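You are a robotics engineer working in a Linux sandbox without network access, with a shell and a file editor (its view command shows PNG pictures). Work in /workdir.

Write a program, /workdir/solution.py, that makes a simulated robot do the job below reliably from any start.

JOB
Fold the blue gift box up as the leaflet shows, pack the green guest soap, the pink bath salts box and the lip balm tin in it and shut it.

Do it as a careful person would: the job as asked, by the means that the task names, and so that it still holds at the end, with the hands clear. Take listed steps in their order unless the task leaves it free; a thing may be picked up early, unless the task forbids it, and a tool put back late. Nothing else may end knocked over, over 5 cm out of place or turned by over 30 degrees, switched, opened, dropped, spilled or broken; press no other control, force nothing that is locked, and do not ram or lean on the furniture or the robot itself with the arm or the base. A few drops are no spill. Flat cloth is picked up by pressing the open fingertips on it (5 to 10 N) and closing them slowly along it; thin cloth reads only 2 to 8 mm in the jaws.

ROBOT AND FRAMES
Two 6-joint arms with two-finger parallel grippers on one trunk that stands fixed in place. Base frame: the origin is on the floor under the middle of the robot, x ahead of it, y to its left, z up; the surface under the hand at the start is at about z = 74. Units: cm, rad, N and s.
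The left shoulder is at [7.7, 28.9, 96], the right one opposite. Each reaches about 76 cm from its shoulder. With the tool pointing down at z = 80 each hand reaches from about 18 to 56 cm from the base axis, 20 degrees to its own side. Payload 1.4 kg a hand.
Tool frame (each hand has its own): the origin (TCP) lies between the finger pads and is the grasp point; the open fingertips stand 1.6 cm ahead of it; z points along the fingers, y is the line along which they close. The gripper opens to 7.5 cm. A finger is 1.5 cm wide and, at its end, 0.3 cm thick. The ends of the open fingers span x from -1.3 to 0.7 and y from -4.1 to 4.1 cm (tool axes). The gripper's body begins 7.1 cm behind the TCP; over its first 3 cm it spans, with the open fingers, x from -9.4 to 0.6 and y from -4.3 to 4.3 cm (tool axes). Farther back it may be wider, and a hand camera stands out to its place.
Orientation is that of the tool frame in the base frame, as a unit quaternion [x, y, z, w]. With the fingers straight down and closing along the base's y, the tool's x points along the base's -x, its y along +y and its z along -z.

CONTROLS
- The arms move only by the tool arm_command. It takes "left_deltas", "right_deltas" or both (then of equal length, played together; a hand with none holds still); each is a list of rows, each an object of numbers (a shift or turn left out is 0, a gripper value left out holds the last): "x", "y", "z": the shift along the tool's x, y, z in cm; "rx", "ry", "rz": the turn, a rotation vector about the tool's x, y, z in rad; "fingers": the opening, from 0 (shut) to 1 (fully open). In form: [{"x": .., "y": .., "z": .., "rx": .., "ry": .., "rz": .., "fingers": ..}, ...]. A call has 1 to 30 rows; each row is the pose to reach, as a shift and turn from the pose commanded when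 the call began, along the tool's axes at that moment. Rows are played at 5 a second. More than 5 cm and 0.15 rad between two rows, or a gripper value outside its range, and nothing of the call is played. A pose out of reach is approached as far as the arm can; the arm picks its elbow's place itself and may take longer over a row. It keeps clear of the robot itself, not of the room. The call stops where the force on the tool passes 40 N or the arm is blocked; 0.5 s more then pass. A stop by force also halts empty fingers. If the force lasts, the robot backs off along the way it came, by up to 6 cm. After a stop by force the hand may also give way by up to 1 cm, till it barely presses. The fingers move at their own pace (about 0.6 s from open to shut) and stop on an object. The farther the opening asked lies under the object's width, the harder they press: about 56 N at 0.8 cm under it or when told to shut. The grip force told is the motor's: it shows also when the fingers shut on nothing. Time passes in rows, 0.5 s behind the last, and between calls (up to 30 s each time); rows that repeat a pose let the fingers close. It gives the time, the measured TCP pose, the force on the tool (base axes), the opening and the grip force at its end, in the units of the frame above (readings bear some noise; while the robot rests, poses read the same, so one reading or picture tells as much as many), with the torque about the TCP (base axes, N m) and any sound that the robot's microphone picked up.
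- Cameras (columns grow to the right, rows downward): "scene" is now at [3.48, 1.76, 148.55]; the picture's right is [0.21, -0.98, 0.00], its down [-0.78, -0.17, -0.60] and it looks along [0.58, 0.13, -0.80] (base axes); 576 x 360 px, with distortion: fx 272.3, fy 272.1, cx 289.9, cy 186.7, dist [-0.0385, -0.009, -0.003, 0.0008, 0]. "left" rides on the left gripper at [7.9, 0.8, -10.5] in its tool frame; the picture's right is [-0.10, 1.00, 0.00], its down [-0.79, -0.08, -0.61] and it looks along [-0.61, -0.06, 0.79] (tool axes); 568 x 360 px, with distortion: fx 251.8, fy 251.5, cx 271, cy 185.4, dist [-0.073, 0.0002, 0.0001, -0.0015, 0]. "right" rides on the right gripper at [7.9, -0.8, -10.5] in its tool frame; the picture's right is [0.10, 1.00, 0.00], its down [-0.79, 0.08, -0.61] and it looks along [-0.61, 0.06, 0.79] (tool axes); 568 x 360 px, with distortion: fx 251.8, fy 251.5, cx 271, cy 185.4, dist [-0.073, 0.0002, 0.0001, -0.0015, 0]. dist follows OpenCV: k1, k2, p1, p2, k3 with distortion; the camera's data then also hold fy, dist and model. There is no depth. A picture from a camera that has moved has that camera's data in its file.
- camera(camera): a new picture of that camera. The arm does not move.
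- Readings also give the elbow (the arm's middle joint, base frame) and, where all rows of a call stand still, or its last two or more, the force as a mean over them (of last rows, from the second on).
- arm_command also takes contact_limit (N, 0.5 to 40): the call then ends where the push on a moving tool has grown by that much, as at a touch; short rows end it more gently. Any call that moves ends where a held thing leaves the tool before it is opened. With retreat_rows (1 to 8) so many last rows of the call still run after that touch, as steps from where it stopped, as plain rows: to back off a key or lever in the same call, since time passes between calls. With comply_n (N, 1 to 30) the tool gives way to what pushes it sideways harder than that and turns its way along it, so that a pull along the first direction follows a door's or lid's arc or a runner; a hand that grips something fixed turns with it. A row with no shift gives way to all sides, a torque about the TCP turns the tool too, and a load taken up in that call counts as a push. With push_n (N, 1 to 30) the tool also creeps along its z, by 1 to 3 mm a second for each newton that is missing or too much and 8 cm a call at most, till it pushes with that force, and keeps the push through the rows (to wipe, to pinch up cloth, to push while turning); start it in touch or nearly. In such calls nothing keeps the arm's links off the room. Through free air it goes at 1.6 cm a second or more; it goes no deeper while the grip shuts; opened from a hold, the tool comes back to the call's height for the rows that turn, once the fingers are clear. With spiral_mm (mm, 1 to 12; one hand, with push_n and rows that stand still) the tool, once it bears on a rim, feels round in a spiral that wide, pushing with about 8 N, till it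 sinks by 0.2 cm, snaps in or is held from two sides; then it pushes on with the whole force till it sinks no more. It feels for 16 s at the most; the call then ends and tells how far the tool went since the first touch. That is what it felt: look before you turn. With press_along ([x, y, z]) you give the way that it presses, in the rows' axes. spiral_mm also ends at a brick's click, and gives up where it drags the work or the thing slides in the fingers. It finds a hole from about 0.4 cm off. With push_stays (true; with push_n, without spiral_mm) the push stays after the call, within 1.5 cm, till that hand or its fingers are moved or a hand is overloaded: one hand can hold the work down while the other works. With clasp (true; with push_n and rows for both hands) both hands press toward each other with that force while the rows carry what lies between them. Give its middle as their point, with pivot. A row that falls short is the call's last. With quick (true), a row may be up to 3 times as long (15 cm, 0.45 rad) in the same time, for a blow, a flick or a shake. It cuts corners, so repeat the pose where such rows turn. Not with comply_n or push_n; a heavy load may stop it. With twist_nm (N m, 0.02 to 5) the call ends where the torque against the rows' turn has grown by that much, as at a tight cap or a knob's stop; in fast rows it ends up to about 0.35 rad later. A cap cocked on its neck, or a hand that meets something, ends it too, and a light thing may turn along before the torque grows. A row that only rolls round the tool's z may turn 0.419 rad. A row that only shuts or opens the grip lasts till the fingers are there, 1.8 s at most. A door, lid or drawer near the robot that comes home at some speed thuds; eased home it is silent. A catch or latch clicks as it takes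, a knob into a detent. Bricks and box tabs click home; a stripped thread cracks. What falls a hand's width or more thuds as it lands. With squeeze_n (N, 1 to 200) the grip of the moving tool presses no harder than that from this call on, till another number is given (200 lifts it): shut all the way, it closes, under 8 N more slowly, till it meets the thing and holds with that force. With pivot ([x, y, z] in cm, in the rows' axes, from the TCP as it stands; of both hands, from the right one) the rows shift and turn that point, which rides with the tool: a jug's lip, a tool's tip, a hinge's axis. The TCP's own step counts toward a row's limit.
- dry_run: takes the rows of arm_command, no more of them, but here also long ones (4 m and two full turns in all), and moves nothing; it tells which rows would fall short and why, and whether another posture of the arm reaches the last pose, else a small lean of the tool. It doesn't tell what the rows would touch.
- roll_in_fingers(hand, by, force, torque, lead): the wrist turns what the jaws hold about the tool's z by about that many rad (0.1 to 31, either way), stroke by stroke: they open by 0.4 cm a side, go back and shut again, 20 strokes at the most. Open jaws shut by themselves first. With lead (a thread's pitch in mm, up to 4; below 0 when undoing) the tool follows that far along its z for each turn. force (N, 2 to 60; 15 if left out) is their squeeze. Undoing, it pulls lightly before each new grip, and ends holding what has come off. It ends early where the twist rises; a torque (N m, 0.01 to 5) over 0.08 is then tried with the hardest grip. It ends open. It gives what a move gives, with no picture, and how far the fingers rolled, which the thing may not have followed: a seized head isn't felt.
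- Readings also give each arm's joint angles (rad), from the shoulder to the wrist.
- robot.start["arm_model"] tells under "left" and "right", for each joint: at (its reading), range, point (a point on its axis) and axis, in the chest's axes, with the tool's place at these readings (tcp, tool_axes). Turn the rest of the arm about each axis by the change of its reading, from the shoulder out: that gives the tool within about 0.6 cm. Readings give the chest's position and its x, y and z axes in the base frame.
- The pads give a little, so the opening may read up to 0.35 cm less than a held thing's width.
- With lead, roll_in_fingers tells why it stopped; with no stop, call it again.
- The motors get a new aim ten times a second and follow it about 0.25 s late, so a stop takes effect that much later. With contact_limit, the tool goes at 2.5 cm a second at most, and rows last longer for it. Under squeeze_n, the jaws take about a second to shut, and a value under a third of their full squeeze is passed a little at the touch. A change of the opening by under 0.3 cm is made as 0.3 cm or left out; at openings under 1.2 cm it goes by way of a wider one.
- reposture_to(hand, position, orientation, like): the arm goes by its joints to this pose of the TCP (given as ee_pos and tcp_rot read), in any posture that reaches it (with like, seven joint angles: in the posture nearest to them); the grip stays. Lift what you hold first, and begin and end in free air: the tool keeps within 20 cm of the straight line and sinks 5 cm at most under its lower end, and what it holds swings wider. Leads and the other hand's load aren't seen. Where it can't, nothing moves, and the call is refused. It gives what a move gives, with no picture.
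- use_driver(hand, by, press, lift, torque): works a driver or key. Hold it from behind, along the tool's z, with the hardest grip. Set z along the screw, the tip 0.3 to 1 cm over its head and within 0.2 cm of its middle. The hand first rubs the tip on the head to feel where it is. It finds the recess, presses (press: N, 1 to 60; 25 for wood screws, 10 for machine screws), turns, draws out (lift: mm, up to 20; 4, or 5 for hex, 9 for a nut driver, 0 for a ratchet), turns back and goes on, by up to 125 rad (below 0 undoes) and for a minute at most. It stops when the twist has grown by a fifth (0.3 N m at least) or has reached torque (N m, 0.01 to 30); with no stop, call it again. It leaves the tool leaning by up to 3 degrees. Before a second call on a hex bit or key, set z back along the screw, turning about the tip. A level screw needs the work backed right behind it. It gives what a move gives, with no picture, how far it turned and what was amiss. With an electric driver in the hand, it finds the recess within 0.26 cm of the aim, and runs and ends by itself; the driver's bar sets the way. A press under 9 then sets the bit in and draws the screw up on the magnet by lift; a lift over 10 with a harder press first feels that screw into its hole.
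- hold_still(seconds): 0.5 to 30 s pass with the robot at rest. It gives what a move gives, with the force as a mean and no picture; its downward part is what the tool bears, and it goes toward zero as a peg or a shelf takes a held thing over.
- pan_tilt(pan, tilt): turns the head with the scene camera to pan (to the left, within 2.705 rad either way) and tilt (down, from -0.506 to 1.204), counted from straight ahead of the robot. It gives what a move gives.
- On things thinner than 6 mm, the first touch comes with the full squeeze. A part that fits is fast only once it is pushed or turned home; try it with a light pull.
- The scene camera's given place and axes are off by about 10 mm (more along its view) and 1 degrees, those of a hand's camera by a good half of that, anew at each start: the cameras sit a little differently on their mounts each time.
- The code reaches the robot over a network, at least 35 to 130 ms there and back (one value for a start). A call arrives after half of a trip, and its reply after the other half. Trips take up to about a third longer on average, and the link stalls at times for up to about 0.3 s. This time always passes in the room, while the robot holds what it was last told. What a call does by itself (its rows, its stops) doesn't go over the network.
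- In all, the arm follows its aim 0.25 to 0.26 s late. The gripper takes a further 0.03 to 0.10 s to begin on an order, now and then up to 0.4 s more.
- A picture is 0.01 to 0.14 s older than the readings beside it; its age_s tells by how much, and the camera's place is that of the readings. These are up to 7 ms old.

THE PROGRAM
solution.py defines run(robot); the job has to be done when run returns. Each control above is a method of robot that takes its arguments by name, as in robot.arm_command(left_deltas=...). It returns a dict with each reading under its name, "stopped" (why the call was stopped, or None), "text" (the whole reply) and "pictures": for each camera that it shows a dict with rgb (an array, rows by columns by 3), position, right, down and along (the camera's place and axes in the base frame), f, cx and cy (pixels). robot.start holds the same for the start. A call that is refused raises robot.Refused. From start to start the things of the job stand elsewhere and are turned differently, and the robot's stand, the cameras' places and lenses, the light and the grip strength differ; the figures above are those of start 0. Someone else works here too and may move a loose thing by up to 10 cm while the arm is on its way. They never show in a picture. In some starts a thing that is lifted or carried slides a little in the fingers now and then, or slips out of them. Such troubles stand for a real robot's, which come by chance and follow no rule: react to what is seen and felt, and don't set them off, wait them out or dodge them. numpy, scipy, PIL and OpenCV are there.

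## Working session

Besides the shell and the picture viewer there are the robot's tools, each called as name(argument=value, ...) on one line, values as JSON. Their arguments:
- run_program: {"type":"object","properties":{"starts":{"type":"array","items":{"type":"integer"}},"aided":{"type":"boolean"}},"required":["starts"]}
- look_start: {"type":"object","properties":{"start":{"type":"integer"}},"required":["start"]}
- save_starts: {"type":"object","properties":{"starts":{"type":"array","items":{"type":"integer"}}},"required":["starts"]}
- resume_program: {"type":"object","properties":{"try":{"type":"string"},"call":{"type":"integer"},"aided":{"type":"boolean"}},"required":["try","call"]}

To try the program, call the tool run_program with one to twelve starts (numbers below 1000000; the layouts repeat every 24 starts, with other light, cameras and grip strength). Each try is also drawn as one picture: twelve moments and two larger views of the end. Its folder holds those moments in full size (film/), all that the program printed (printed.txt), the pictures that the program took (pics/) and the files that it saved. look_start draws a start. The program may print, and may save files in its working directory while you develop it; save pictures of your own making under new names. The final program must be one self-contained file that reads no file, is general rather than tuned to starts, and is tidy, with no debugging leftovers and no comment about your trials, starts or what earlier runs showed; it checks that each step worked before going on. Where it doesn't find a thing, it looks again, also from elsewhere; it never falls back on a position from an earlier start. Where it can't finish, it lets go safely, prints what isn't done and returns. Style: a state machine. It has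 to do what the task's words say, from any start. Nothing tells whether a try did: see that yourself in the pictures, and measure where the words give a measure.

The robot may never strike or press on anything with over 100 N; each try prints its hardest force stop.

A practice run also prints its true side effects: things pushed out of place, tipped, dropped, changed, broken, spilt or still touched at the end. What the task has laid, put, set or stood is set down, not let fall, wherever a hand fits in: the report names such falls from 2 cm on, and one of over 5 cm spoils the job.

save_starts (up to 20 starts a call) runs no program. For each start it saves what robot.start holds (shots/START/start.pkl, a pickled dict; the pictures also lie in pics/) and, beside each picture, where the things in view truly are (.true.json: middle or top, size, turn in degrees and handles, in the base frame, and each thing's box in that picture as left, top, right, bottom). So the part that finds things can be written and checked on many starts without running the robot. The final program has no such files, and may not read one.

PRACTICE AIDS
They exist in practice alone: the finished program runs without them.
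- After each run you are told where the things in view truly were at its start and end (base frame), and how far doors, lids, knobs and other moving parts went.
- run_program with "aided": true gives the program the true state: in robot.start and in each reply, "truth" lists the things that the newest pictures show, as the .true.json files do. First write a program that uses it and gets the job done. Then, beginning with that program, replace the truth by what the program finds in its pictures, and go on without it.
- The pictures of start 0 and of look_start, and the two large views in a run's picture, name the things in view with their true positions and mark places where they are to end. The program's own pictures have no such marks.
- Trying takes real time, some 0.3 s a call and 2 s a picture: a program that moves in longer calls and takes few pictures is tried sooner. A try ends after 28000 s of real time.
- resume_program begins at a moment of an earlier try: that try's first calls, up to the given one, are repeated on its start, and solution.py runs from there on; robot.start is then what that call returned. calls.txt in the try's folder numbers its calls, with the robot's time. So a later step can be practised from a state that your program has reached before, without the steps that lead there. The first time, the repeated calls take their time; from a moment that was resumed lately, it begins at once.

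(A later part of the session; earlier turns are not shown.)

```bash
cd /workdir && cat src/e_route.py src/f_fold.py; cat dev/runner.py b.py dev/ed.py dev/L.py
```

```text
# ---------------------------------------------------------------- where to work

SQUARE = -90.0  # the yaw of a box whose front faces the robot
BLANK_MIDDLE = vec(0, 6, 0)
BLANK_RIM = Box(0, 0, 0).rim()[::4, :2]
FINGER_ROOM = vec((25, -1), (25, 1), (17, 7), (17, 10))


def room_at(room, box, points):
    """The least room at these points of the box's frame."""
    cells = (points @ box.axes[:2, :2].T + (box.x, box.y) - GRID_CORNER) / GRID_STEP
    columns, rows = np.clip(np.round(cells).astype(int), 0, np.array(room.shape[::-1]) - 1).T
    return room[rows, columns].min()


def best_station(room, footprint, nearest, wish):
    """The free place, no nearer than x = nearest, that is handiest for both arms."""
    places = [Box(x, y, SQUARE) for x in np.arange(nearest, nearest + 8) for y in np.arange(7, 26, .5)]
    return min(places, key=lambda box: np.hypot(box.x - wish[0], box.y - wish[1]) + 20 * max(0, 1.2 - room_at(room, box, footprint)))


def blank_at(middle, yaw):
    return Box(*(middle - (turn(EZ, yaw) @ BLANK_MIDDLE)[:2]), yaw)


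def next_stroke(room, edge, box, station):
    """The shift of the blank's middle and its turn that come next on a free way to the station, or None if it is there."""
    here, there = box.point(*BLANK_MIDDLE)[:2], station.point(*BLANK_MIDDLE)[:2]
    spin = wrap(station.yaw - box.yaw)
    if np.hypot(box.x - station.x, box.y - station.y) < 1.1 and abs(spin) < 2.5:
        return None

    def squeeze(start, end, yaw, by):
        count = int(max(np.linalg.norm(end - start), abs(by) / 3)) + 1
        return sum(max(0, min(1.5, spare) - room_at(room, blank_at(start + part * (end - start), yaw + part * by), BLANK_RIM))
                   for part in np.arange(1, count + 1) / count)

    def cost(spot):
        length = np.linalg.norm(spot - here) + np.linalg.norm(there - spot) + .1 * np.linalg.norm(there - spot)
        return length + 5 * (squeeze(here, spot, box.yaw, 0) + squeeze(spot, spot, box.yaw, spin) + squeeze(spot, there, station.yaw, 0))

    spare = room_at(room, station, BLANK_RIM) - .5
    shift = there - here
    if squeeze(here, there, box.yaw, spin) > 1 and abs(spin) > 6:
        shift = min([here] + [vec(x, y) for x in np.arange(edge + 14, 52, 2.5) for y in np.arange(8, 32, 2)], key=cost) - here
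        spin *= np.linalg.norm(shift) < 2.5
    part = min(1, 10 / (np.linalg.norm(shift) + 1e-6), 36 / (abs(spin) + 1e-6))
    return part * shift, part * spin


def press_spot(poses, side, edge):
    """The point of the blank, well inside its rim and over the table in all these poses, for this side's hand."""
    spots = np.concatenate([np.stack(np.meshgrid(np.arange(-x, x + .1), np.arange(near, far + .1)), -1).reshape(-1, 2)
                            for x, near, far in ((20, -3, 3), (12, -9, 9), (6, 9, 26), (11, 17, 20))])
    tracks = np.array([spots @ pose.axes[:2, :2].T + (pose.x, pose.y) for pose in poses])
    middle = poses[len(poses) // 2].point(*BLANK_MIDDLE)[:2]
    apart = np.linalg.norm(tracks[len(poses) // 2] - middle - (-1, -15 * side), axis=1)
    return spots[np.argmin(apart + 100 * (tracks[..., 0].min(0) < edge + 3.5))]


# ---------------------------------------------------------------- a hand at work


def fingertip(axes, gap, finger):
    """Tool coordinates of the end of a finger's pad; of a nodding hand, its lower corner."""
    return vec(np.clip(-4 * axes[2, 0], -.5, .5), finger * gap / 2, 1.6)


class Worker:
    """One hand at work in the box's frame, mirrored for the left side."""

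    def __init__(self, arms, box, hand, side):
        self.arms, self.box, self.hand = arms, box, hand
        self.mirror = np.diag([side, 1.0, 1.0])
        self.flip = np.diag([1.0, side, 1.0])

    @property
    def gap(self):
        return self.arms.gap(self.hand)

    def aim(self, point, axes, gap=0.0, finger=0, force=(0, 0, 0), tip=None, at=None):
        """The aim that puts a fingertip (finger -1, 1, or 0 for the middle) or the tool's point `tip` on the point,
        pushing with the force there or at `at`."""
        frame, origin = self.box.axes @ self.mirror, self.box.origin
        place = origin + frame @ (vec(*point) - axes @ (fingertip(axes, gap, finger) if tip is None else tip))
        loaded = origin + frame @ vec(*(point if at is None else at))
        return Aim(*under_load(self.hand, place, frame @ axes @ self.flip, frame @ vec(*force), loaded), gap)

    def reaching(self, axes, *points, tip=None, most=22):
        """These axes, nodded so much more that the arm gets to all the points."""
        for extra in range(most + 1):
            nodded = axes @ turn(EY, -extra)
            if all(within_reach(self.hand, *self.aim(point, nodded, tip=tip)[:2]) for point in points):
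                break
        if extra: note('  extra nod', self.hand, extra)
        return nodded

    def go(self, *aims, step=4.0, **options):
        self.arms.move({self.hand: list(aims)}, step, **options)

    def where(self, gap=0.0, finger=0, tip=None):
        """Where that fingertip or point of the tool is now."""
        frame = self.box.axes @ self.mirror
        place, tool = self.arms.pose(self.hand)
        axes = frame.T @ tool @ self.flip
        return frame.T @ (place - self.box.origin) + axes @ (fingertip(axes, gap, finger) if tip is None else tip)

    def rise(self, height):
        """Straight up till the TCP is that far over the table."""
        gap = self.arms.aim[self.hand].gap
        place, axes = self.arms.pose(self.hand)
        self.go(Aim(place + .5 * EZ, axes, gap), Aim(vec(*place[:2], max(place[2] + .5, TABLE + height)), axes, gap))

    def let_go(self, height):
        """Eases off, opens the fingers and rises."""
        place, axes = self.arms.pose(self.hand)
        self.go(Aim(place, axes, self.arms.aim[self.hand].gap))
        self.go(Aim(place, axes, min(FULL_GAP, self.gap + 3)))
        self.rise(height)

    def stand_by(self):
        """Up and out to the worker's side, where the hand hides nothing of the box."""
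        self.rise(12)
        self.go(self.aim((22, 1, 13), attitude(-90, 15, -15)))

    def check_pinch(self, what):
        check(.1 < self.gap < .55, f'the fingers do not hold the {what}')

    def hold_down(self, point, axes, force):
        x, y = point
        axes = self.reaching(axes, (x, y, .3), (x, y, 8))
        self.go(self.aim((x, y, 11), axes))
        self.go(self.aim((x, y, 1.5), axes), step=2.5)
        self.go(self.aim((x, y, .3), axes), self.aim((x, y, .3), axes, force=(0, 0, -force)), step=1.2)
        note('holding', self.hand, self.where())
        check(self.where()[2] < 1.2, 'something is under the hand that holds the card down')

    def lift_edge(self, hinge, length, axes, top, push=5.0):
        """Presses a finger pad against the outer edge of a flat side panel and carries the edge up on its arc."""
        axes = self.reaching(axes, (hinge[0] + length - 5, hinge[1], 4))
        finger = 1 if axes[0, 1] > 0 else -1

        def aim(place, force=(0, 0)):
            return self.aim((hinge[0] + place[0], hinge[1], place[1]), axes, FULL_GAP, finger, (force[0], 0, force[1]))

        def place():
            return self.where(FULL_GAP, finger)[::2] - (hinge[0], 0)

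        start = length + 1.4
        self.go(aim((start, 10)))
        self.go(aim((start, 1.4)), step=3)
        self.go(aim((start, .1), (0, -4)), step=.6)
        floor = place()[1]
        self.go(aim((start, floor), (0, -2)), aim((length, floor), (-push, -2)), step=.6)
        for _ in range(4):
            edge = vec(place()[0], floor)
            self.go(aim(edge, (-2, -5)), aim(edge, (-push, -3)), aim(edge, (-push, -1.5)), step=.6)
            if abs(place()[0] - edge[0]) < .15:
                break
        pivot = place() - (length, 0)
        note('edge', _, floor, pivot)
        check(abs(pivot[0]) < 1.3, "the finger missed the card's edge")
        angle = led = 0
        for _ in range(3):
            arc = np.arange(led, led + top - angle + 8, 3)
            self.go(*(aim(pivot + length * unit(a), -push * unit(.8 * a) + unit(a + 90)) for a in arc), step=.7)
            angle, led = bearing(place() - pivot), arc[-1]
            note('carried', np.linalg.norm(place() - pivot) - length, angle)
            if angle > top - 4:
                break
        self.go(aim(pivot + length * unit(angle)), *(aim(pivot + (length + 1.5) * unit(a)) for a in (angle, 30)), step=1.5)

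    def fold_over(self, hinge, outward, length, axes, top, push, radius, back, dwell, last=None):
        """Slides the shut fingers under a raised edge, pushes the panel round its hinge to `top` and holds it there."""
        out, centre = vec(*outward, 0), vec(*hinge, CARD / 2)

        def aim(angle, loaded):
            c, s = unit(angle)
            along, across = c * out + s * EZ, c * EZ - s * out
            force = np.interp(angle, (0, 30, 125, 160), (0, .7 * push, push, last or push)) * loaded
            return self.aim(centre + np.interp(angle, (8, 50), (length - 1, radius)) * along - .3 * across, axes, force=force * across)

        axes = self.reaching(axes, centre + radius * (unit(top)[0] * out + unit(top)[1] * EZ))
        self.go(self.aim(centre + (length + 1.5) * out + max(4, self.where()[2]) * EZ, axes))
        self.go(self.aim(centre + (length + 1.5) * out + 3 * EZ, axes))
        self.go(*(self.aim(centre + far * out + .3 * EZ, axes) for far in (length + 1.5, length - .8)), step=.8)
        self.go(*(aim(a, True) for a in np.linspace(8, top, (top - 8) // 8 + 1)), step=1)
        self.arms.wait(dwell)
        at = self.where() - centre
        note('swept', bearing((at @ out, at[2])) % 360, np.hypot(at @ out, at[2]))
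        self.go(*(aim(a, False) for a in np.linspace(top, back, 7)), step=1.5)




def run(robot):
    robot = Spy(robot); job = Job(robot); _D['arms'] = job.arms
    first = 0
    if RESUME:
        first, _D['calls'], aims, state = _pk.loads(_zl.decompress(RESUME))
        A = job.arms; A.aim = {h: Aim(*a) for h, a in aims[0].items()}; A.sent, A.lead, A.zero = aims[1:4]; A.last = {**aims[4], **robot.start}
        vars(job.box).update(state.pop('box')); vars(job).update(state); first = FIRST or first
    try:
        for i, (name, *args) in list(enumerate(job.STATES))[first:LAST]:
            state = {k: v for k, v in vars(job).items() if k not in ('robot', 'arms', 'box')}; state['box'] = dict(vars(job.box)); A = job.arms
            if state['room'] is not None: state['room'] = np.clip(state['room'], -2, 3).round(1)
            _D['marks'][i] = _zl.compress(_pk.dumps((i, _D['calls'], ({h: tuple(a) for h, a in A.aim.items()}, dict(A.sent), dict(A.lead), dict(A.zero), {k: v for k, v in A.last.items() if k[:4] in ('left', 'righ')}), state)))
            _out('##', i, name, *args, 'call', _D['calls'])
            getattr(job, name)(*args)
        print('ALL DONE')
    except Failed as e:
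        _loud('FAILED', i, name, *args, e); robot.camera(camera='scene')
    finally:
        _save(); open('notes.txt', 'w').write('\n'.join(_LINES) + '\n')
#!/usr/bin/env python3
# build: b.py [run[:start] stage_index] [last=N] [q=1]
import sys,glob,pickle,zlib
a=[x for x in sys.argv[1:] if '=' not in x]; kw=dict(x.split('=') for x in sys.argv[1:] if '=' in x)
res=None
if a:
    n,_,st=a[0].partition(':')
    run=sorted(glob.glob(f'/workdir/runs/{int(n):03d}_start{st or "*"}'))[0]; res=pickle.load(open(run+'/log.pkl','rb'))[1][int(a[1])]
    print('resume',run.split('/')[-1],'call',pickle.loads(zlib.decompress(res))[1])
fs=sorted(glob.glob('/workdir/src/*.py'))
s=''.join(open(f).read() for f in fs)+open('/workdir/dev/shim.py').read()+f"import zlib as _zl\nRESUME={res!r}\nFIRST={kw.get('first')}\nLAST={kw.get('last')}\nQUIET={kw.get('q',0)}\n"+open('/workdir/dev/runner.py').read()
open('/workdir/solution.py','w').write(s)
def sub(f,a,b,n=1):
    f=f if '/' in f else __import__('glob').glob(f'/workdir/src/{f}_*.py')[0]
    s=open(f).read(); assert a in s,(f,a); open(f,'w').write(s.replace(a,b,n))
def meth(f,name,new):
    """replace a method or function"""
    import re
    f=__import__('glob').glob(f'/workdir/src/{f}_*.py')[0]; s=open(f).read()
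    m=re.search(r'^( *)def '+name+r'\(.*?(?=^\1(def |@|# ---|[A-Z])|^(class|def|# ---)|\Z)',s,re.S|re.M); assert m,name
    tail=m.group()[len(m.group().rstrip('\n')):]
    open(f,'w').write(s[:m.start()]+(new.strip('\n')+tail if new else '')+s[m.end():])
import glob,pickle,json,sys,time
def note(*a): pass
for _f in sorted(glob.glob('/workdir/src/[a-w]*.py')): exec(compile(open(_f).read(),_f,'exec'))
sys.path.insert(0,'/workdir/dev')
from cam import load
from PIL import Image
np.set_printoptions(precision=2, suppress=True, linewidth=200)
def rundir(n,s=None): return sorted(glob.glob(f'/workdir/runs/{int(n):03d}_start{"*" if s is None else s}'))[0]
def runlog(d): return {e[0]:e for e in pickle.load(open(d+'/log.pkl','rb'))[0]}
def tbox(r):
    T={t['name']:t for t in r['truth']}; t=T['blue gift box']
    f={}
    for n,x in T.items():
        if 'now' in x: f[n.replace('blue gift box ','').replace('front wall','front').replace('back wall','back').replace('tuck flap','tuck').replace('lid wing','wing')]=x['now']
    return Box(*t['centre'][:2],t['yaw'],f)
def shot(i,cam='scene'):
    f=glob.glob(f'/workdir/shots/{i}/pics/*{cam}.png')[0]; t=json.load(open(f.replace('.png','.true.json'))); return load(f),{'truth':t if isinstance(t,list) else t.get('things',t)}
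def pics(d):
    cams=[e for e in runlog(d).values() if e[1]=='camera']; fs=[f for f in sorted(glob.glob(d+'/pics/*.png')) if '/000_' not in f]
    return list(zip(fs[::-1],cams[::-1]))[::-1]
```

```bash
cd /workdir && sed -n 1,330p src/g_job.py
```

```text
# ---------------------------------------------------------------- the job

PARKED = {'left': Aim(vec(24, 40, 98), attitude(180), 0), 'right': Aim(vec(24, -34, 98), attitude(180), 0)}
# The hand's attitude (camera heading, nod, tilt) and the camera's distance for the looks that calibrate an arm.
CALIBRATION_LOOKS = ((-125, 5, -28, 30), (-90, 18, -25, 29), (-85, -8, -8, 29), (-55, 22, 8, 31), (-35, -10, -22, 29),
                     (-5, 24, -18, 32), (5, -8, 5, 30), (30, 12, 22, 30))
HEAD = .2, 1.1  # pan and tilt
GIFT_WIDTH = {'soap': 4.5, 'salts': 4.0, 'tin': 4.25}
SLOTS = (-5.1, -14), (0, 0), (5.1, 14)  # X of a gift's place, and the hand's tilt that keeps it off the wall there
HAND_CAMERA, HAND_CAMERA_ALONG = vec(7.9, -.8, -10.5), vec(-.61, .06, .79)


def on_lid(lid, tuck, along, x=0.0, off=0.0):
    """The point so far along the tuck flap and off its middle plane, with lid and flap at these angles."""
    return vec(x, 5.8, 6.44) + turn(EX, lid) @ (11.49 * EZ + turn(EX, tuck) @ (along * EZ + off * EY))


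class Job:
    def __init__(self, robot):
        self.robot, self.arms = robot, Arms(robot)
        self.box = Box(45, 14, 0)
        self.correction = {camera: np.zeros(6) for camera in ('scene', 'left', 'right')}
        self.edge = self.room = self.carried = self.emptied = None
        self.packed = []

    # ------------------------------------------------------------ shared moves and looks

    def pair(self, side):
        """The hand of this side and its helper."""
        return Worker(self.arms, self.box, HAND[side], side), Worker(self.arms, self.box, HAND[-side], side)

    def worker(self, side):
        return self.pair(side)[0]

    def park(self, *sides):
        for side in sides:
            self.worker(side).rise(14)
        self.arms.move({HAND[side]: [PARKED[HAND[side]]] for side in sides})

    def view(self, camera='scene'):
        view = View(self.robot.camera(camera=camera)['pictures'][camera], self.correction[camera])
        if camera in HAND.values():
            (read, read_axes), (true, true_axes) = self.arms.reading(camera), self.arms.pose(camera)
            spin = true_axes @ read_axes.T
            view.pose = true + spin @ (view.pose[0] - read), spin @ view.pose[1]
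            view.hide_fingers()
        return view

    def see(self, folds=(), turns=range(-30, 31, 6)):
        """Looks where the box is now, with these creases expected to have changed."""
        view, guess = self.view(), self.box.folded(dict(folds))
        box, hits = view.fit_box(guess)
        if hits < 70 or view.clash(box) > .04:
            found, count = view.fit_box(view.search_box(view.search_box(guess, turns), range(-4, 5, 2)))
            if count >= max(70, hits + 20) and view.clash(found) < .05:
                box, hits = found, count
            elif hits < 40:
                box = guess
        note('seen', hits, view.clash(box), box)
        check(view.clash(box) < .12 and view.evidence()[view.paint(box) > 0].mean() > .05, 'the box is not in sight')
        vars(self.box).update(vars(box))
        return view

    def see_fold(self, name, expected, least):
        """Checks by sight that a crease stays folded by at least so much."""
        view = self.see({name: expected})
        self.box.folds[name] = view.fold_of(self.box, name, range(0, expected + 21, 4))
        note('fold', name, self.box.folds[name])
        check(self.box.folds[name] >= least, f'the {name} has not stayed up')

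    # ------------------------------------------------------------ getting ready

    def survey(self):
        self.park(LEFT, RIGHT)
        self.robot.pan_tilt(pan=HEAD[0], tilt=HEAD[1])
        view = self.see(turns=range(0, 360, 6))
        self.edge = view.table_edge()
        self.room = view.room(self.edge)

    def place_blank(self):
        """Slides the flat blank to where both hands reach all of it."""
        station = best_station(self.room, np.vstack([BLANK_RIM, FINGER_ROOM]), np.clip(self.edge + 11.5, 36, 46), (37, 10))
        note('station', self.edge, station.x, station.y)
        for _ in range(16):
            stroke = next_stroke(self.room, self.edge, self.box, station)
            if stroke is None:
                return
            self.slide_blank(*stroke)
            self.park(LEFT, RIGHT)
            self.see()
        raise Failed('the blank does not slide to its place')

    def slide_blank(self, shift, spin, press=10):
        """Presses both hands' fingertips on the blank and carries it along; it slips a little under them."""
        middle = self.box.point(*BLANK_MIDDLE)[:2]
        poses = [blank_at(middle + part * shift, self.box.yaw + part * spin) for part in np.linspace(0, 1.2, 7)]
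        down, along, up = {}, {}, {}
        for side, hand in HAND.items():
            work = Worker(self.arms, Box(0, 0, 0), hand, RIGHT)
            spot = press_spot(poses, side, self.edge)
            track = np.array([pose.point(*spot, CARD) - TABLE * EZ for pose in poses])
            axes = work.reaching(attitude(bearing(SHOULDER[hand] - track[3]), 12), track[0], track[-1], most=30)
            ways = np.gradient(track, axis=0)
            rubs = .36 * press * ways / np.maximum(np.linalg.norm(ways, axis=1, keepdims=True), .03)
            down[hand] = [work.aim(track[0] + height * EZ, axes) for height in (8, 1.5)]
            along[hand] = [work.aim(track[0], axes), work.aim(track[0], axes, force=-press * EZ)]
            up[hand] = [work.aim(point, axes, force=rub - press * EZ) for point, rub in zip(track, rubs)]
            up[hand] += [up[hand][-1]] * 2 + [work.aim(track[-1] + height * EZ, axes) for height in (0, 2)]
        note('slide', shift, spin)
        self.arms.move(down)
        self.arms.move(along, 1.2)
        self.arms.move(up, 2.5)
        self.box = poses[-2].folded(self.box.folds)

    def calibrate_arms(self):
        """Looks at the flat blank with both hands' cameras, which tells how far off the arms' readings are."""
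        sightings = []
        for side, hand in HAND.items():
            work, count = self.worker(side), len(sightings)
            for *lean, distance in CALIBRATION_LOOKS:
                axes = attitude(*lean)
                aim = work.aim(vec(4, 4, 0) - distance * axes @ HAND_CAMERA_ALONG, axes, tip=HAND_CAMERA)
                if not within_reach(hand, *aim[:2]):
                    continue
                work.go(aim)
                view, (place, axes) = self.view(hand), self.arms.reading(hand)
                if view.find_camera(self.box):
                    frame = self.box.axes.T
                    sightings.append((hand, joints_for(hand, place, axes), (axes.T @ (view.given[0] - place), axes.T @ view.given[1]),
                                      (frame @ (view.pose[0] - self.box.origin), frame @ view.pose[1])))
            self.park(side)
            note('looks', hand, len(sightings) - count)
            check(len(sightings) >= count + 4, f'the {hand} camera did not make out the blank')
        before = self.box.folded({})
        self.see()
        check(np.hypot(self.box.x - before.x, self.box.y - before.y) < .5, 'the blank was moved')
        self.arms.zero, corrections, self.box = calibrate(sightings)
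        view = self.view()
        check(view.fit_camera(self.box, (12, 6, 3, 2)) > 200, 'the head camera does not agree with the hands')
        place, axes = view.given
        self.correction.update(corrections, scene=np.r_[axes.T @ (view.pose[0] - place), np.degrees(spin_between(axes, view.pose[1]))])
        self.edge += self.box.x - before.x
        self.room = view.room(self.edge)
        note('calibrated', self.box, *(np.degrees(z).round(1) for z in self.arms.zero.values()))

    # ------------------------------------------------------------ forming the tray of the box

    def hold_floor(self, side):
        """Holds the floor down for work on this side, and looks where the card then lies."""
        self.pair(side)[1].hold_down((-5, 2), attitude(-90, 5, 25), 23)
        self.see()

    def back_ear(self, side):
        work, name = self.worker(side), HAND[side] + ' back ear'
        self.hold_floor(side)
        if self.box.folds.get(name, 0) < 12:
            work.lift_edge((9.5, 8.4), 5.5, attitude(-90, 20, -15), 40)
        work.fold_over((9.5, 8.4), (1, 0), 5.5, attitude(-90, 20, -20), 157, 2.2, 4, back=70, dwell=10)
        work.stand_by()
        self.see_fold(name, 90, 68)

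    def tip_floor(self):
        """Creases the front wall by holding it down and tipping the rest up by an ear, so that its edge comes off the table."""
        work, helper = self.pair(LEFT)
        helper.rise(6)
        check(self.box.point(0, -8)[0] > self.edge + 1.5, 'the front wall lies over the edge of the table')
        helper.hold_down((-2, -8), attitude(180, 20, -10), 25)
        self.see()
        hinge, grip = vec(0, -5.9, .15), vec(9.7, 8.5, 3.4)
        axes = work.reaching(attitude(-90, 25), grip, tip=TCP)

        def aim(angle, gap=0.0, up=0.0):
            spin = turn(EX, angle)
            return work.aim(hinge + spin @ (grip - hinge) + up * EZ, spin @ axes, gap, tip=TCP,
                            force=spin @ EZ * np.clip(angle / 10 - 1, 0, 3))

        work.go(aim(0, 4.5, 6))
        work.go(aim(0, 4.5), step=2)
        work.go(aim(0), aim(0))
        note('pinched', work.gap)
        work.check_pinch('back ear')
        work.go(*map(aim, range(5, 46, 5)), step=1.5)
        note('tipped')
        work.go(*map(aim, range(40, 19, -5)), step=1.5)
        helper.rise(6)
        work.go(*map(aim, range(15, -1, -5)), step=1.5)
        work.go(aim(0, 4), step=1.5)
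        work.stand_by()
        self.pair(LEFT)[1].hold_down((-4, 3), attitude(-90, 0, 35), 25)
        self.see_fold('front', 16, 8)

    def front_wall(self):
        work = self.worker(LEFT)
        work.fold_over((4, -5.9), (0, -1), 6.25, attitude(0, 20, 15), 155, 4.5, 4.5, back=70, dwell=20, last=9)
        work.stand_by()
        self.see_fold('front', 92, 60)

    def draw_in(self):
        """Once the front wall stands, a blank that had to lie far off can come nearer to the table's edge."""
        shift = max(self.edge + 8, 39) - self.box.x
        if shift < -1.5:
            self.worker(RIGHT).stand_by()
            self.slide_blank(vec(shift, 0), wrap(SQUARE - self.box.yaw))
            self.worker(LEFT).stand_by()
            self.see()
            self.hold_floor(LEFT)

    def front_ear(self, side):
        work, lean = self.worker(side), turn(EX, 7)

        def aim(angle, gap=0.0, up=0.0, twist=None):
            axes = lean @ attitude(180 + (angle if twist is None else twist), 15)
            return work.aim(vec(9.5, -5.9, .15) + lean @ turn(EZ, angle) @ vec(3.6, 0, 4.4) + up * EZ, axes, gap, tip=TCP)

        work.go(aim(5, 5.5, 6, 32))
        work.go(aim(5, 5.5, 0, 32), step=2)
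        work.go(aim(12, 2, 0, 32), aim(32), aim(32), step=1)
        note('ear pinched', work.gap)
        work.check_pinch('front ear')
        work.go(*map(aim, range(40, 146, 10)), step=1.5)
        self.arms.wait(10)
        note('ear held', work.gap)
        work.check_pinch('front ear')
        work.go(*map(aim, range(135, 84, -10)), step=1.5)
        lean = turn(EX, -1)
        work.go(aim(85), step=1)
        work.go(aim(85, 3), aim(85, 3, 6), step=2)
        work.stand_by()
        self.see({HAND[side] + ' front ear': 86})

    def inner_wall(self, side):
        work, name = self.worker(side), HAND[side] + ' inner wall'
        if self.box.folds.get(name, 0) < 12:
            work.lift_edge((16.5, 0), 6.4, attitude(-90, 10, -15), 58)
        work.fold_over((16.5, 0), (1, 0), 6.4, attitude(-90, 10, -20), 170, 3, 4.2, back=80, dwell=15)
        work.stand_by()
        self.box.folds[HAND[side] + ' wall top'] = 40
        self.see_fold(name, 55, 25)

    def change_hands(self):
        self.worker(RIGHT).stand_by()

    def back_wall(self):
        """Raises the back wall by its left ear, in strokes, and keeps hold of it."""
        work, helper = self.pair(LEFT)
        work.stand_by()
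        helper.hold_down((-4, -2), attitude(-90, 15, 12), 20)
        self.see()
        hinge, grip = vec(0, 5.9, .15), vec(9.6, 4.0, 3.1)

        def aim(angle, lag, gap=0.0, up=0.0, down=0.0):
            return work.aim(hinge + turn(EX, angle) @ grip + up * EZ, attitude(-90, angle - lag), gap, tip=TCP,
                            force=-down * EZ, at=(5, 2, 0))

        work.go(aim(0, 4, 4.5, 7))
        for start, lag, top in ((0, 4, 58), (26, 32, 85), (41, 45, 100)):
            work.go(aim(start, lag, 4, 3.5))
            work.go(aim(start, lag, 4), step=2)
            work.go(aim(start, lag), aim(start, lag))
            note('pinched', work.gap)
            work.check_pinch('back ear')
            work.go(*(aim(a, lag) for a in np.linspace(start, top, 12)), step=1.5)
            note('raised')
            work.check_pinch('back ear')
            if top < 90:
                self.arms.wait(10)
                work.go(*(aim(a, lag) for a in np.linspace(top, .5 * top, 6)), step=1.5)
                work.go(aim(.5 * top, lag, 4))
        along = self.box.axes.T @ self.arms.pose('left')[1][:, 2]
        top = np.degrees(np.arctan2(along[1], -along[2])) + lag - 6
        work.go(aim(top, lag), step=1)
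        work.go(aim(top, lag, down=18), step=1)
        self.worker(RIGHT).stand_by()
        self.see({'back': 90, 'lid': 0, 'tuck': 0})

    def side_wall(self, side):
        """Raises the outer wall round the ears and tucks the inner wall down till its tabs click into the floor."""
        work = self.worker(side)
        hinge, grip = vec(9.83, -.7, .15), vec(5.9, 0, 4.6)

        def hook(angle, gap=0.0, up=0.0):
            spin = turn(EY, -angle)
            return work.aim(hinge + spin @ grip + up * EZ, attitude(-90, 22, 6 + .35 * angle), gap, tip=TCP,
                            force=spin @ EZ * min(angle / 5, 2))

        work.go(hook(0, 5, 8))
        work.go(hook(0, 5), step=2)
        work.go(hook(0), hook(0))
        note('hook pinched', work.gap)
        work.check_pinch('inner wall')
        work.go(*map(hook, range(5, 46, 5)), step=1.2)
        note('outer up')
        work.go(*map(hook, range(40, 19, -5)), step=1.2)
        work.go(hook(20, 5), hook(20, 5, 6))
        work.fold_over((9.83, -.5), (1, 0), 6.5, attitude(-90, 22, -35), 95, 4, 4.8, back=40, dwell=5)
        note('creased')
        finger = 1 if attitude(-90)[0, 1] > 0 else -1

        def aim(x, z, tilt, gap, force=(0, 0)):
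            return work.aim((9.83 + x, -.5, z), attitude(-90, 22, -tilt), gap, finger, (force[0], 0, force[1]))

        def carry(angle, off=0.0, back=0.0, push=0.0, gap=5.5):
            tilt = np.interp(angle, (55, 90), (50, 38))
            tip = 4.4 * unit(angle) + (.15 + off) * unit(angle - 90) + (0, .15) + back * unit(90 - tilt)
            return aim(*tip, tilt, gap, push * unit(angle + 90))

        work.go(carry(42, 1.3, 5, gap=0), carry(42, 1.3, 5))
        work.go(carry(42, 1.3), step=1.2)
        work.go(*(carry(a, push=np.interp(a, (45, 90), (2, 5))) for a in range(50, 91, 5)), step=.7)
        note('wall', work.where(5.5, finger))
        for tilt, gap, z, down in ((23, 5.5, 4.3, 2), (12, 4.9, 3.7, 4), (0, 4, 2.8, 5), (0, 3, 1.1, 4)):
            work.go(aim(.15, z, tilt, gap, (-3, -down)), step=.7)
            note('press', tilt, work.where(gap, finger), work.gap)
        work.go(aim(.1, 1.1, 0, 0, (0, -2)), aim(.1, 1.1, 0, 0, (0, -2)))
        thickness = work.gap
        note('pinch', thickness, work.where(thickness, finger))
        work.go(aim(1, 1.5, 0, 3))
        work.stand_by()
        check(.6 < thickness < 1.2, f'the {HAND[side]} inner wall is not down')
        self.see({f'{HAND[side]} {part}': 90 for part in ('outer wall', 'wall top', 'inner wall', 'front ear', 'back ear')} | {'front': 90})

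    def clamp_side(self):
        """Takes the box by its finished right wall, so that the left hand is free."""
        work = self.worker(RIGHT)
        self.worker(LEFT).let_go(15)
        self.worker(LEFT).stand_by()
        self.see()
        grip, axes = vec(9.5, 2, 4.4), attitude(-90, 40)
        work.go(work.aim(grip + 8 * EZ, axes, 5, tip=TCP))
        work.go(work.aim(grip, axes, 5, tip=TCP), step=2)
```

```bash
cd /workdir && sed -n 330,600p src/g_job.py
```

```text
        work.go(work.aim(grip, axes, 5, tip=TCP), step=2)
        work.go(work.aim(grip, axes, 0, tip=TCP))
        note('clamped', work.gap)
        check(.6 < work.gap < 1.2, 'the fingers do not hold the right wall')
        work.go(work.aim(grip, axes, 0, tip=TCP, force=-18 * EZ, at=(5, 1, 0)), step=1)
        self.see()

    def place_box(self):
        """Slides the formed box, held by its wall, to where it is packed and shut."""
        footprint = rim(oblong(-12, 13, -7, 11))[0][::2, :2]
        station = best_station(self.room, footprint, np.clip(self.edge + 7.5, 38, 41), (38, 10))
        place, axes = self.arms.pose('right')
        spin = station.axes @ self.box.axes.T
        work = self.worker(RIGHT)
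        work.go(Aim(place, axes, 0))
        work.go(Aim(station.origin + spin @ (place - self.box.origin), spin @ axes, 0), step=1)
        work.let_go(15)
        self.box = station.folded(self.box.folds)
        self.park(LEFT, RIGHT)
        self.see()

    # ------------------------------------------------------------ packing

    def grasp_for(self, name, gift):
        """The nod and the poses, for looking and for gripping, of the handiest grasp that is within reach; else None."""
        home = bearing(SHOULDER['right'][:2] - gift.place)
        headings = [home] if name == 'tin' else sorted((gift.heading, gift.heading + 180), key=lambda h: abs(wrap(h - home)))
        for tilt, nod, heading in product((0, 7, -7, 13, -13), (30, 36, 24, 42), headings):
            axes = attitude(heading, nod, tilt)
            grip = vec(*gift.place, TABLE + 2.3 + 2 * abs(axes[2, 1])) - .8 * axes[:, 2] * (1, 1, 0)
            look = grip - 9 * axes[:, 2] + 4 * EZ
            if all(within_reach('right', place, axes) for place in (grip, grip + 5 * EZ, look)):
                return nod, Aim(look, axes, FULL_GAP), Aim(grip, axes, FULL_GAP)
        return None

    def find_gifts(self):
        """Where the gifts lie that are not yet packed."""
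        found = {}
        for pan in (HEAD[0], -.4, .6):
            if pan != HEAD[0]:
                self.robot.pan_tilt(pan=pan, tilt=HEAD[1])
            view = self.view()
            found = {name: found.get(name) or view.gift(name) for name in GIFT_WIDTH if name not in self.packed}
            if all(found.values()):
                break
        if pan != HEAD[0]:
            self.robot.pan_tilt(pan=HEAD[0], tilt=HEAD[1])
        note('gifts', found)
        check(all(found.values()), 'a gift is not in sight')
        return found

    def draw_nearer(self, gift):
        """Presses lightly on a gift that is too far to grip and slides it to where the last one was taken from."""
        work = Worker(self.arms, Box(0, 0, 0), 'right', RIGHT)
        home = bearing(SHOULDER['right'][:2] - gift.place)
        way = unit(home if self.emptied is None else bearing(self.emptied - gift.place))
        start = vec(*gift.place + .5 * way, 2.4)
        end = start + 8 * vec(*way, 0)
        leans = [attitude(home + 90, 0, tilt) for tilt in range(30, 63, 2)]
        axes = next((axes for axes in leans if within_reach('right', *work.aim(start + 3 * EZ, axes)[:2])), leans[-1])
        work.go(work.aim(end + 8 * EZ, axes), work.aim(start + 3 * EZ, axes))
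        work.go(work.aim(start, axes), work.aim(start, axes, force=-4 * EZ), step=1)
        work.go(work.aim(end, axes, force=vec(*1.5 * way, -4)), work.aim(end + 3 * EZ, axes), step=1.2)
        self.park(RIGHT)

    def pick(self):
        """Takes the next gift that is within reach and lifts it."""
        work = self.worker(RIGHT)
        for _ in range(4):
            self.see()
            gifts = self.find_gifts()
            name = next((name for name in gifts if self.grasp_for(name, gifts[name])), None)
            if name:
                break
            self.draw_nearer(min(gifts.values(), key=lambda gift: np.linalg.norm(gift.place - SHOULDER['right'][:2])))
        check(name, 'a gift is out of reach')
        gift = gifts[name]
        for _ in range(3):
            look = self.grasp_for(name, gift)[1]
            work.go(look._replace(place=vec(*look.place[:2], TABLE + 18), gap=0), look)
            before, gift = gift, self.view('right').gift(name)
            note('closer', name, gift)
            check(gift and self.grasp_for(name, gift), f'the {name} is not where it was')
            if np.linalg.norm(gift.place - before.place) < 2:
                break
        nod, _, grip = self.grasp_for(name, gift)
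        work.go(grip._replace(place=grip.place + 4 * EZ))
        work.go(grip, step=2)
        work.go(grip._replace(gap=0), squeeze_n=20)
        self.carried, self.emptied = (name, nod), gift.place
        note('gripped', work.gap, nod)
        self.check_carried()
        work.go(Aim(grip.place + 3 * EZ, grip.axes, 0), Aim(grip.place + 5 * EZ, grip.axes, 0), step=2)

    def check_carried(self):
        name = self.carried[0]
        check(abs(self.arms.gap('right') - GIFT_WIDTH[name]) < .6, f'the fingers do not hold the {name}')

    def put(self):
        """Sets the gift down in the next free place, from left to right."""
        work, (name, nod) = self.worker(RIGHT), self.carried
        x, tilt = SLOTS[len(self.packed)]
        level, axes = attitude(-90, nod + 3), attitude(-90, nod, tilt)
        goal = vec(x, .3, 2.3 + 2.2 * abs(axes[2, 1]))
        work.go(work.aim((max(24, work.where()[0]), -5, 8.5), level, tip=TCP))
        self.check_carried()
        self.see()
        above = work.aim((.6 * x, -1.5, 11.5), attitude(-90, nod + 3, tilt), tip=TCP)
        work.go(work.aim((16, -3, 11.5), level, tip=TCP), above)
        self.check_carried()
        work.go(work.aim(goal, axes, tip=TCP), step=1.5)
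        self.check_carried()
        gap = work.gap + 1
        note('down', work.where(tip=TCP))
        work.go(work.aim(goal, axes, gap, tip=TCP))
        work.go(work.aim(goal + (-.1 * x, 0, 2), axes, gap, tip=TCP), above._replace(gap=gap), step=2, squeeze_n=200)
        work.go(work.aim((22, -5, 15), level, tip=TCP))
        self.park(RIGHT)
        gift = self.see().gift(name)
        note('put', name, gift and self.box.axes[:2, :2].T @ (gift.place - self.box.origin[:2]))
        self.packed.append(name)

    # ------------------------------------------------------------ shutting

    def clamp_front(self, side):
        """This side's hand takes the box by its front wall."""
        work, grip, axes = self.worker(side), vec(6.2, -5.9, 5.2), attitude(0, 45)
        work.go(work.aim((16, -6, 14), axes, 5, tip=TCP), work.aim(grip + (1, 0, 6), axes, 4, tip=TCP))
        work.go(work.aim(grip, axes, 4, tip=TCP), step=2)
        work.go(work.aim(grip, axes, 0, tip=TCP))
        note('clamped', work.gap)
        work.check_pinch('front wall')
        work.go(work.aim(grip, axes, 0, tip=TCP, force=-12 * EZ, at=(5, -4, 0)), step=1)

    def wing(self, side):
        """Twists a wing of the upright lid inward, then squeezes it flat on the lid so that it springs back to square."""
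        work, helper = self.worker(side), self.worker(-side)
        hinge = vec(8.68, 6.2, 13.5)

        def aim(angle, gap=0.0, back=0.0):
            axes = attitude(-angle, 44)
            return work.aim(hinge + 4 * vec(*unit(-angle), 0) - back * axes[:, 2], axes, gap, tip=TCP)

        def from_side(x, y, gap):
            return work.aim((x, y, 14.3), attitude(0, 48), gap)

        self.clamp_front(-side)
        self.see()
        work.go(aim(0, 5, 7))
        work.go(aim(0, 5), step=2)
        work.go(aim(0), aim(0))
        note('wing pinched', work.gap)
        work.check_pinch('wing')
        work.go(*map(aim, range(5, 111, 5)), step=1.5)
        self.arms.wait(8)
        note('twisted')
        work.go(*map(aim, range(105, 59, -5)), step=1.5)
        work.go(aim(60, 4), aim(60, 4, 7), step=2)
        work.go(from_side(15, 5.6, 4.4))
        work.go(from_side(5.5, 5.6, 4.4), step=1)
        work.go(from_side(5.5, 6, 0), step=1)
        thickness = work.gap
        note('squeezed', thickness)
        work.go(from_side(5.5, 5.6, 4.4), from_side(15, 5.6, 4.4), step=2)
        check(.45 < thickness < 1, 'the wing was not squeezed on the lid')
        self.box.folds[HAND[side] + ' wing'] = 90
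        if side == RIGHT:
            helper.let_go(15)
            helper.go(helper.aim((18, -3, 17), attitude(0, 40)))
            self.see()

    def tuck(self):
        """Bends the tuck flap forward and holds it so, till it keeps the bend."""
        work = self.worker(LEFT)

        def aim(lid, hand, gap=0.0, back=0.0):
            axes = turn(EX, hand) @ attitude(0, 30)
            return work.aim(on_lid(lid, hand - lid, 3.8, 3) - back * axes[:, 2], axes, gap, tip=TCP)

        def path(*keys):
            return [aim(*key) for a, b in zip(keys, keys[1:]) for key in np.linspace(a, b, 8)[1:]]

        work.go(work.aim((13, 4, 27), turn(EX, 15) @ attitude(0, 35), 5, tip=TCP), aim(-1, 12, 5, 4.5))
        work.go(aim(-1, 4, 5), step=2)
        work.go(aim(-1, 4), aim(-1, 4))
        note('tuck pinched', work.gap)
        work.check_pinch('tuck flap')
        work.go(*path((-1, 4), (-12, 60), (-30, 76)), step=1.5)
        self.arms.wait(30)
        note('tuck bent')
        work.go(*path((-30, 76), (3, 70)), step=1.5)
        work.go(aim(3, 70, 3), aim(3, 70, 3, 5), work.aim((12, 0, 25), turn(EX, 45) @ attitude(0, 40), 3), step=2)
        self.worker(RIGHT).let_go(15)
        self.park(RIGHT)
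        self.see({'tuck': 59})

    def lower_lid(self):
        """Pushes the lid part way down, so that it stays leaning forward."""
        work = self.worker(LEFT)

        def aim(lid, along, off=.15, down=0.0):
            return work.aim(on_lid(lid, 0, along, 0, off), attitude(0, 42, np.interp(lid, (0, 50), (3, 20))), force=-down * EZ)

        work.go(work.aim((12, 3, 24), attitude(0, 45, 35)), work.aim((2, 8.5, 23), attitude(0, 42, 15)))
        work.go(aim(0, -1.5, 2), step=2)
        work.go(*(aim(lid, along, down=1) for lid, along in ((10, -2), (25, -2.7), (40, -3.3), (52, -3.8))), step=1)
        note('lid down')
        work.go(aim(20, -3, 1), aim(15, 4, 1), step=2)
        work.go(work.aim((8, 11, 20), attitude(0, 42)))
        self.see({'lid': 18})

    def shut(self):
        """With the left fingers behind the box, the right hand bends the flap in and lowers the lid over it."""
        work, helper = self.worker(RIGHT), self.worker(LEFT)
        stop = attitude(0, 42, -18)
        helper.go(helper.aim((2, 11, 14), attitude(0, 42, 0)), helper.aim((0, 10, 4), stop))
        helper.go(helper.aim((-.5, 8.5, .8), stop), helper.aim((-.5, 6.4, .8), stop), step=1)
        helper.go(helper.aim((-.5, 6.4, .1), stop, force=-15 * EZ), step=1)
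        note('stop', helper.where())
        self.box.x, self.box.y = self.box.point(0, helper.where()[1] - 6.1)[:2]

        def straddle(lid, tuck, push, down, slack, shift=(0, 0)):
            """One finger's pad on the flap, the other one on the lid."""
            front, lean = on_lid(lid, tuck, 3.7, .5, .15), np.clip(lid + tuck / 2 - 90, -10, 32)
            normal = turn(EX, lid) @ EY
            gap = (on_lid(lid, 0, 0, .5, .15) - front) @ normal / (turn(EX, lean) @ EY @ normal)
            return work.aim(front + (0, *shift), attitude(0, 45, lean), min(FULL_GAP, gap + slack), 1, (0, push, -down))

        def press(y, z, lean, down):
            """The rear finger alone on the lid."""
            return work.aim((.5, y, z), attitude(0, 45, lean), 7, -1, -down * EZ)

        lid, tuck = self.box.folds['lid'], self.box.folds['tuck']
        work.go(work.aim((16, -2, 23), attitude(0, 40)), straddle(lid + 4, tuck, 0, 0, 2.5, (-.5, 4)))
        work.go(straddle(lid + 4, tuck + 6, 0, .5, 2.5, (-.3, 0)), step=1)
        shift = np.zeros(2)
        for least, tuck, push, down, slack in ((35, 76, .3, 1, 1), (44, 84, .8, 1.5, .5), (49, 95, 2, 2, .2), (52, 106, 3, 2, 0), (53, 114, 3.7, 2, 0),
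                                               (55, 117, 4, 2.5, 0), (61, 117, 4, 3, 0), (67, 116, 3.7, 3, 0), (72, 112, 3, 3, 0)):
            angle = max(least, min(lid, 54))
            work.go(straddle(angle, tuck, push, down, slack, shift), step=.7)
            miss = (on_lid(angle, tuck, 3.7, 0, .15) - work.where(work.gap, 1))[1:]
            shift = np.clip(shift + .6 * miss * (tuck > 90), -1.5, 1.5)
            note('shut', angle, tuck, miss, work.where(work.gap, -1))
        work.go(press(-1.4, 8.6, 22, 4), step=.7)
        note('over', work.where(7, -1))
        work.go(press(-2.2, 7.5, 12, 4), press(-2.6, 6.5, 8, 10), step=.5)
        self.arms.wait(3)
        note('pressed', work.where(7, -1))
        work.go(press(-2.6, 6.5, 8, 0), press(-2.6, 8, 8, 0), step=.5)
        work.go(press(-1, 17, 10, 0), step=1.5)
        helper.go(helper.aim((-.5, 6.4, .5), stop), helper.aim((0, 9, 1), stop), helper.aim((2, 11, 14), attitude(0, 42, 0)), step=2)
        self.park(LEFT)

    def inspect(self):
        """Looks at the lid from the side."""
        work = self.worker(RIGHT)
        work.go(work.aim((20, -6, 20), attitude(0, 30)), work.aim((17, 0, 8), attitude(0, 15)))
        self.see({'lid': 90, 'tuck': 90})
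        view = self.view('right')
        self.park(RIGHT)
        self.see()

    STATES = [('survey',), ('place_blank',), ('calibrate_arms',), ('place_blank',), ('back_ear', LEFT), ('tip_floor',), ('front_wall',), ('draw_in',), ('front_ear', LEFT),
              ('inner_wall', LEFT), ('change_hands',), ('back_ear', RIGHT), ('front_ear', RIGHT), ('inner_wall', RIGHT), ('back_wall',),
              ('side_wall', RIGHT), ('clamp_side',), ('side_wall', LEFT), ('place_box',), ('pick',), ('put',), ('pick',), ('put',), ('pick',), ('put',),
              ('wing', RIGHT), ('wing', LEFT), ('tuck',), ('lower_lid',), ('shut',), ('inspect',)]
```

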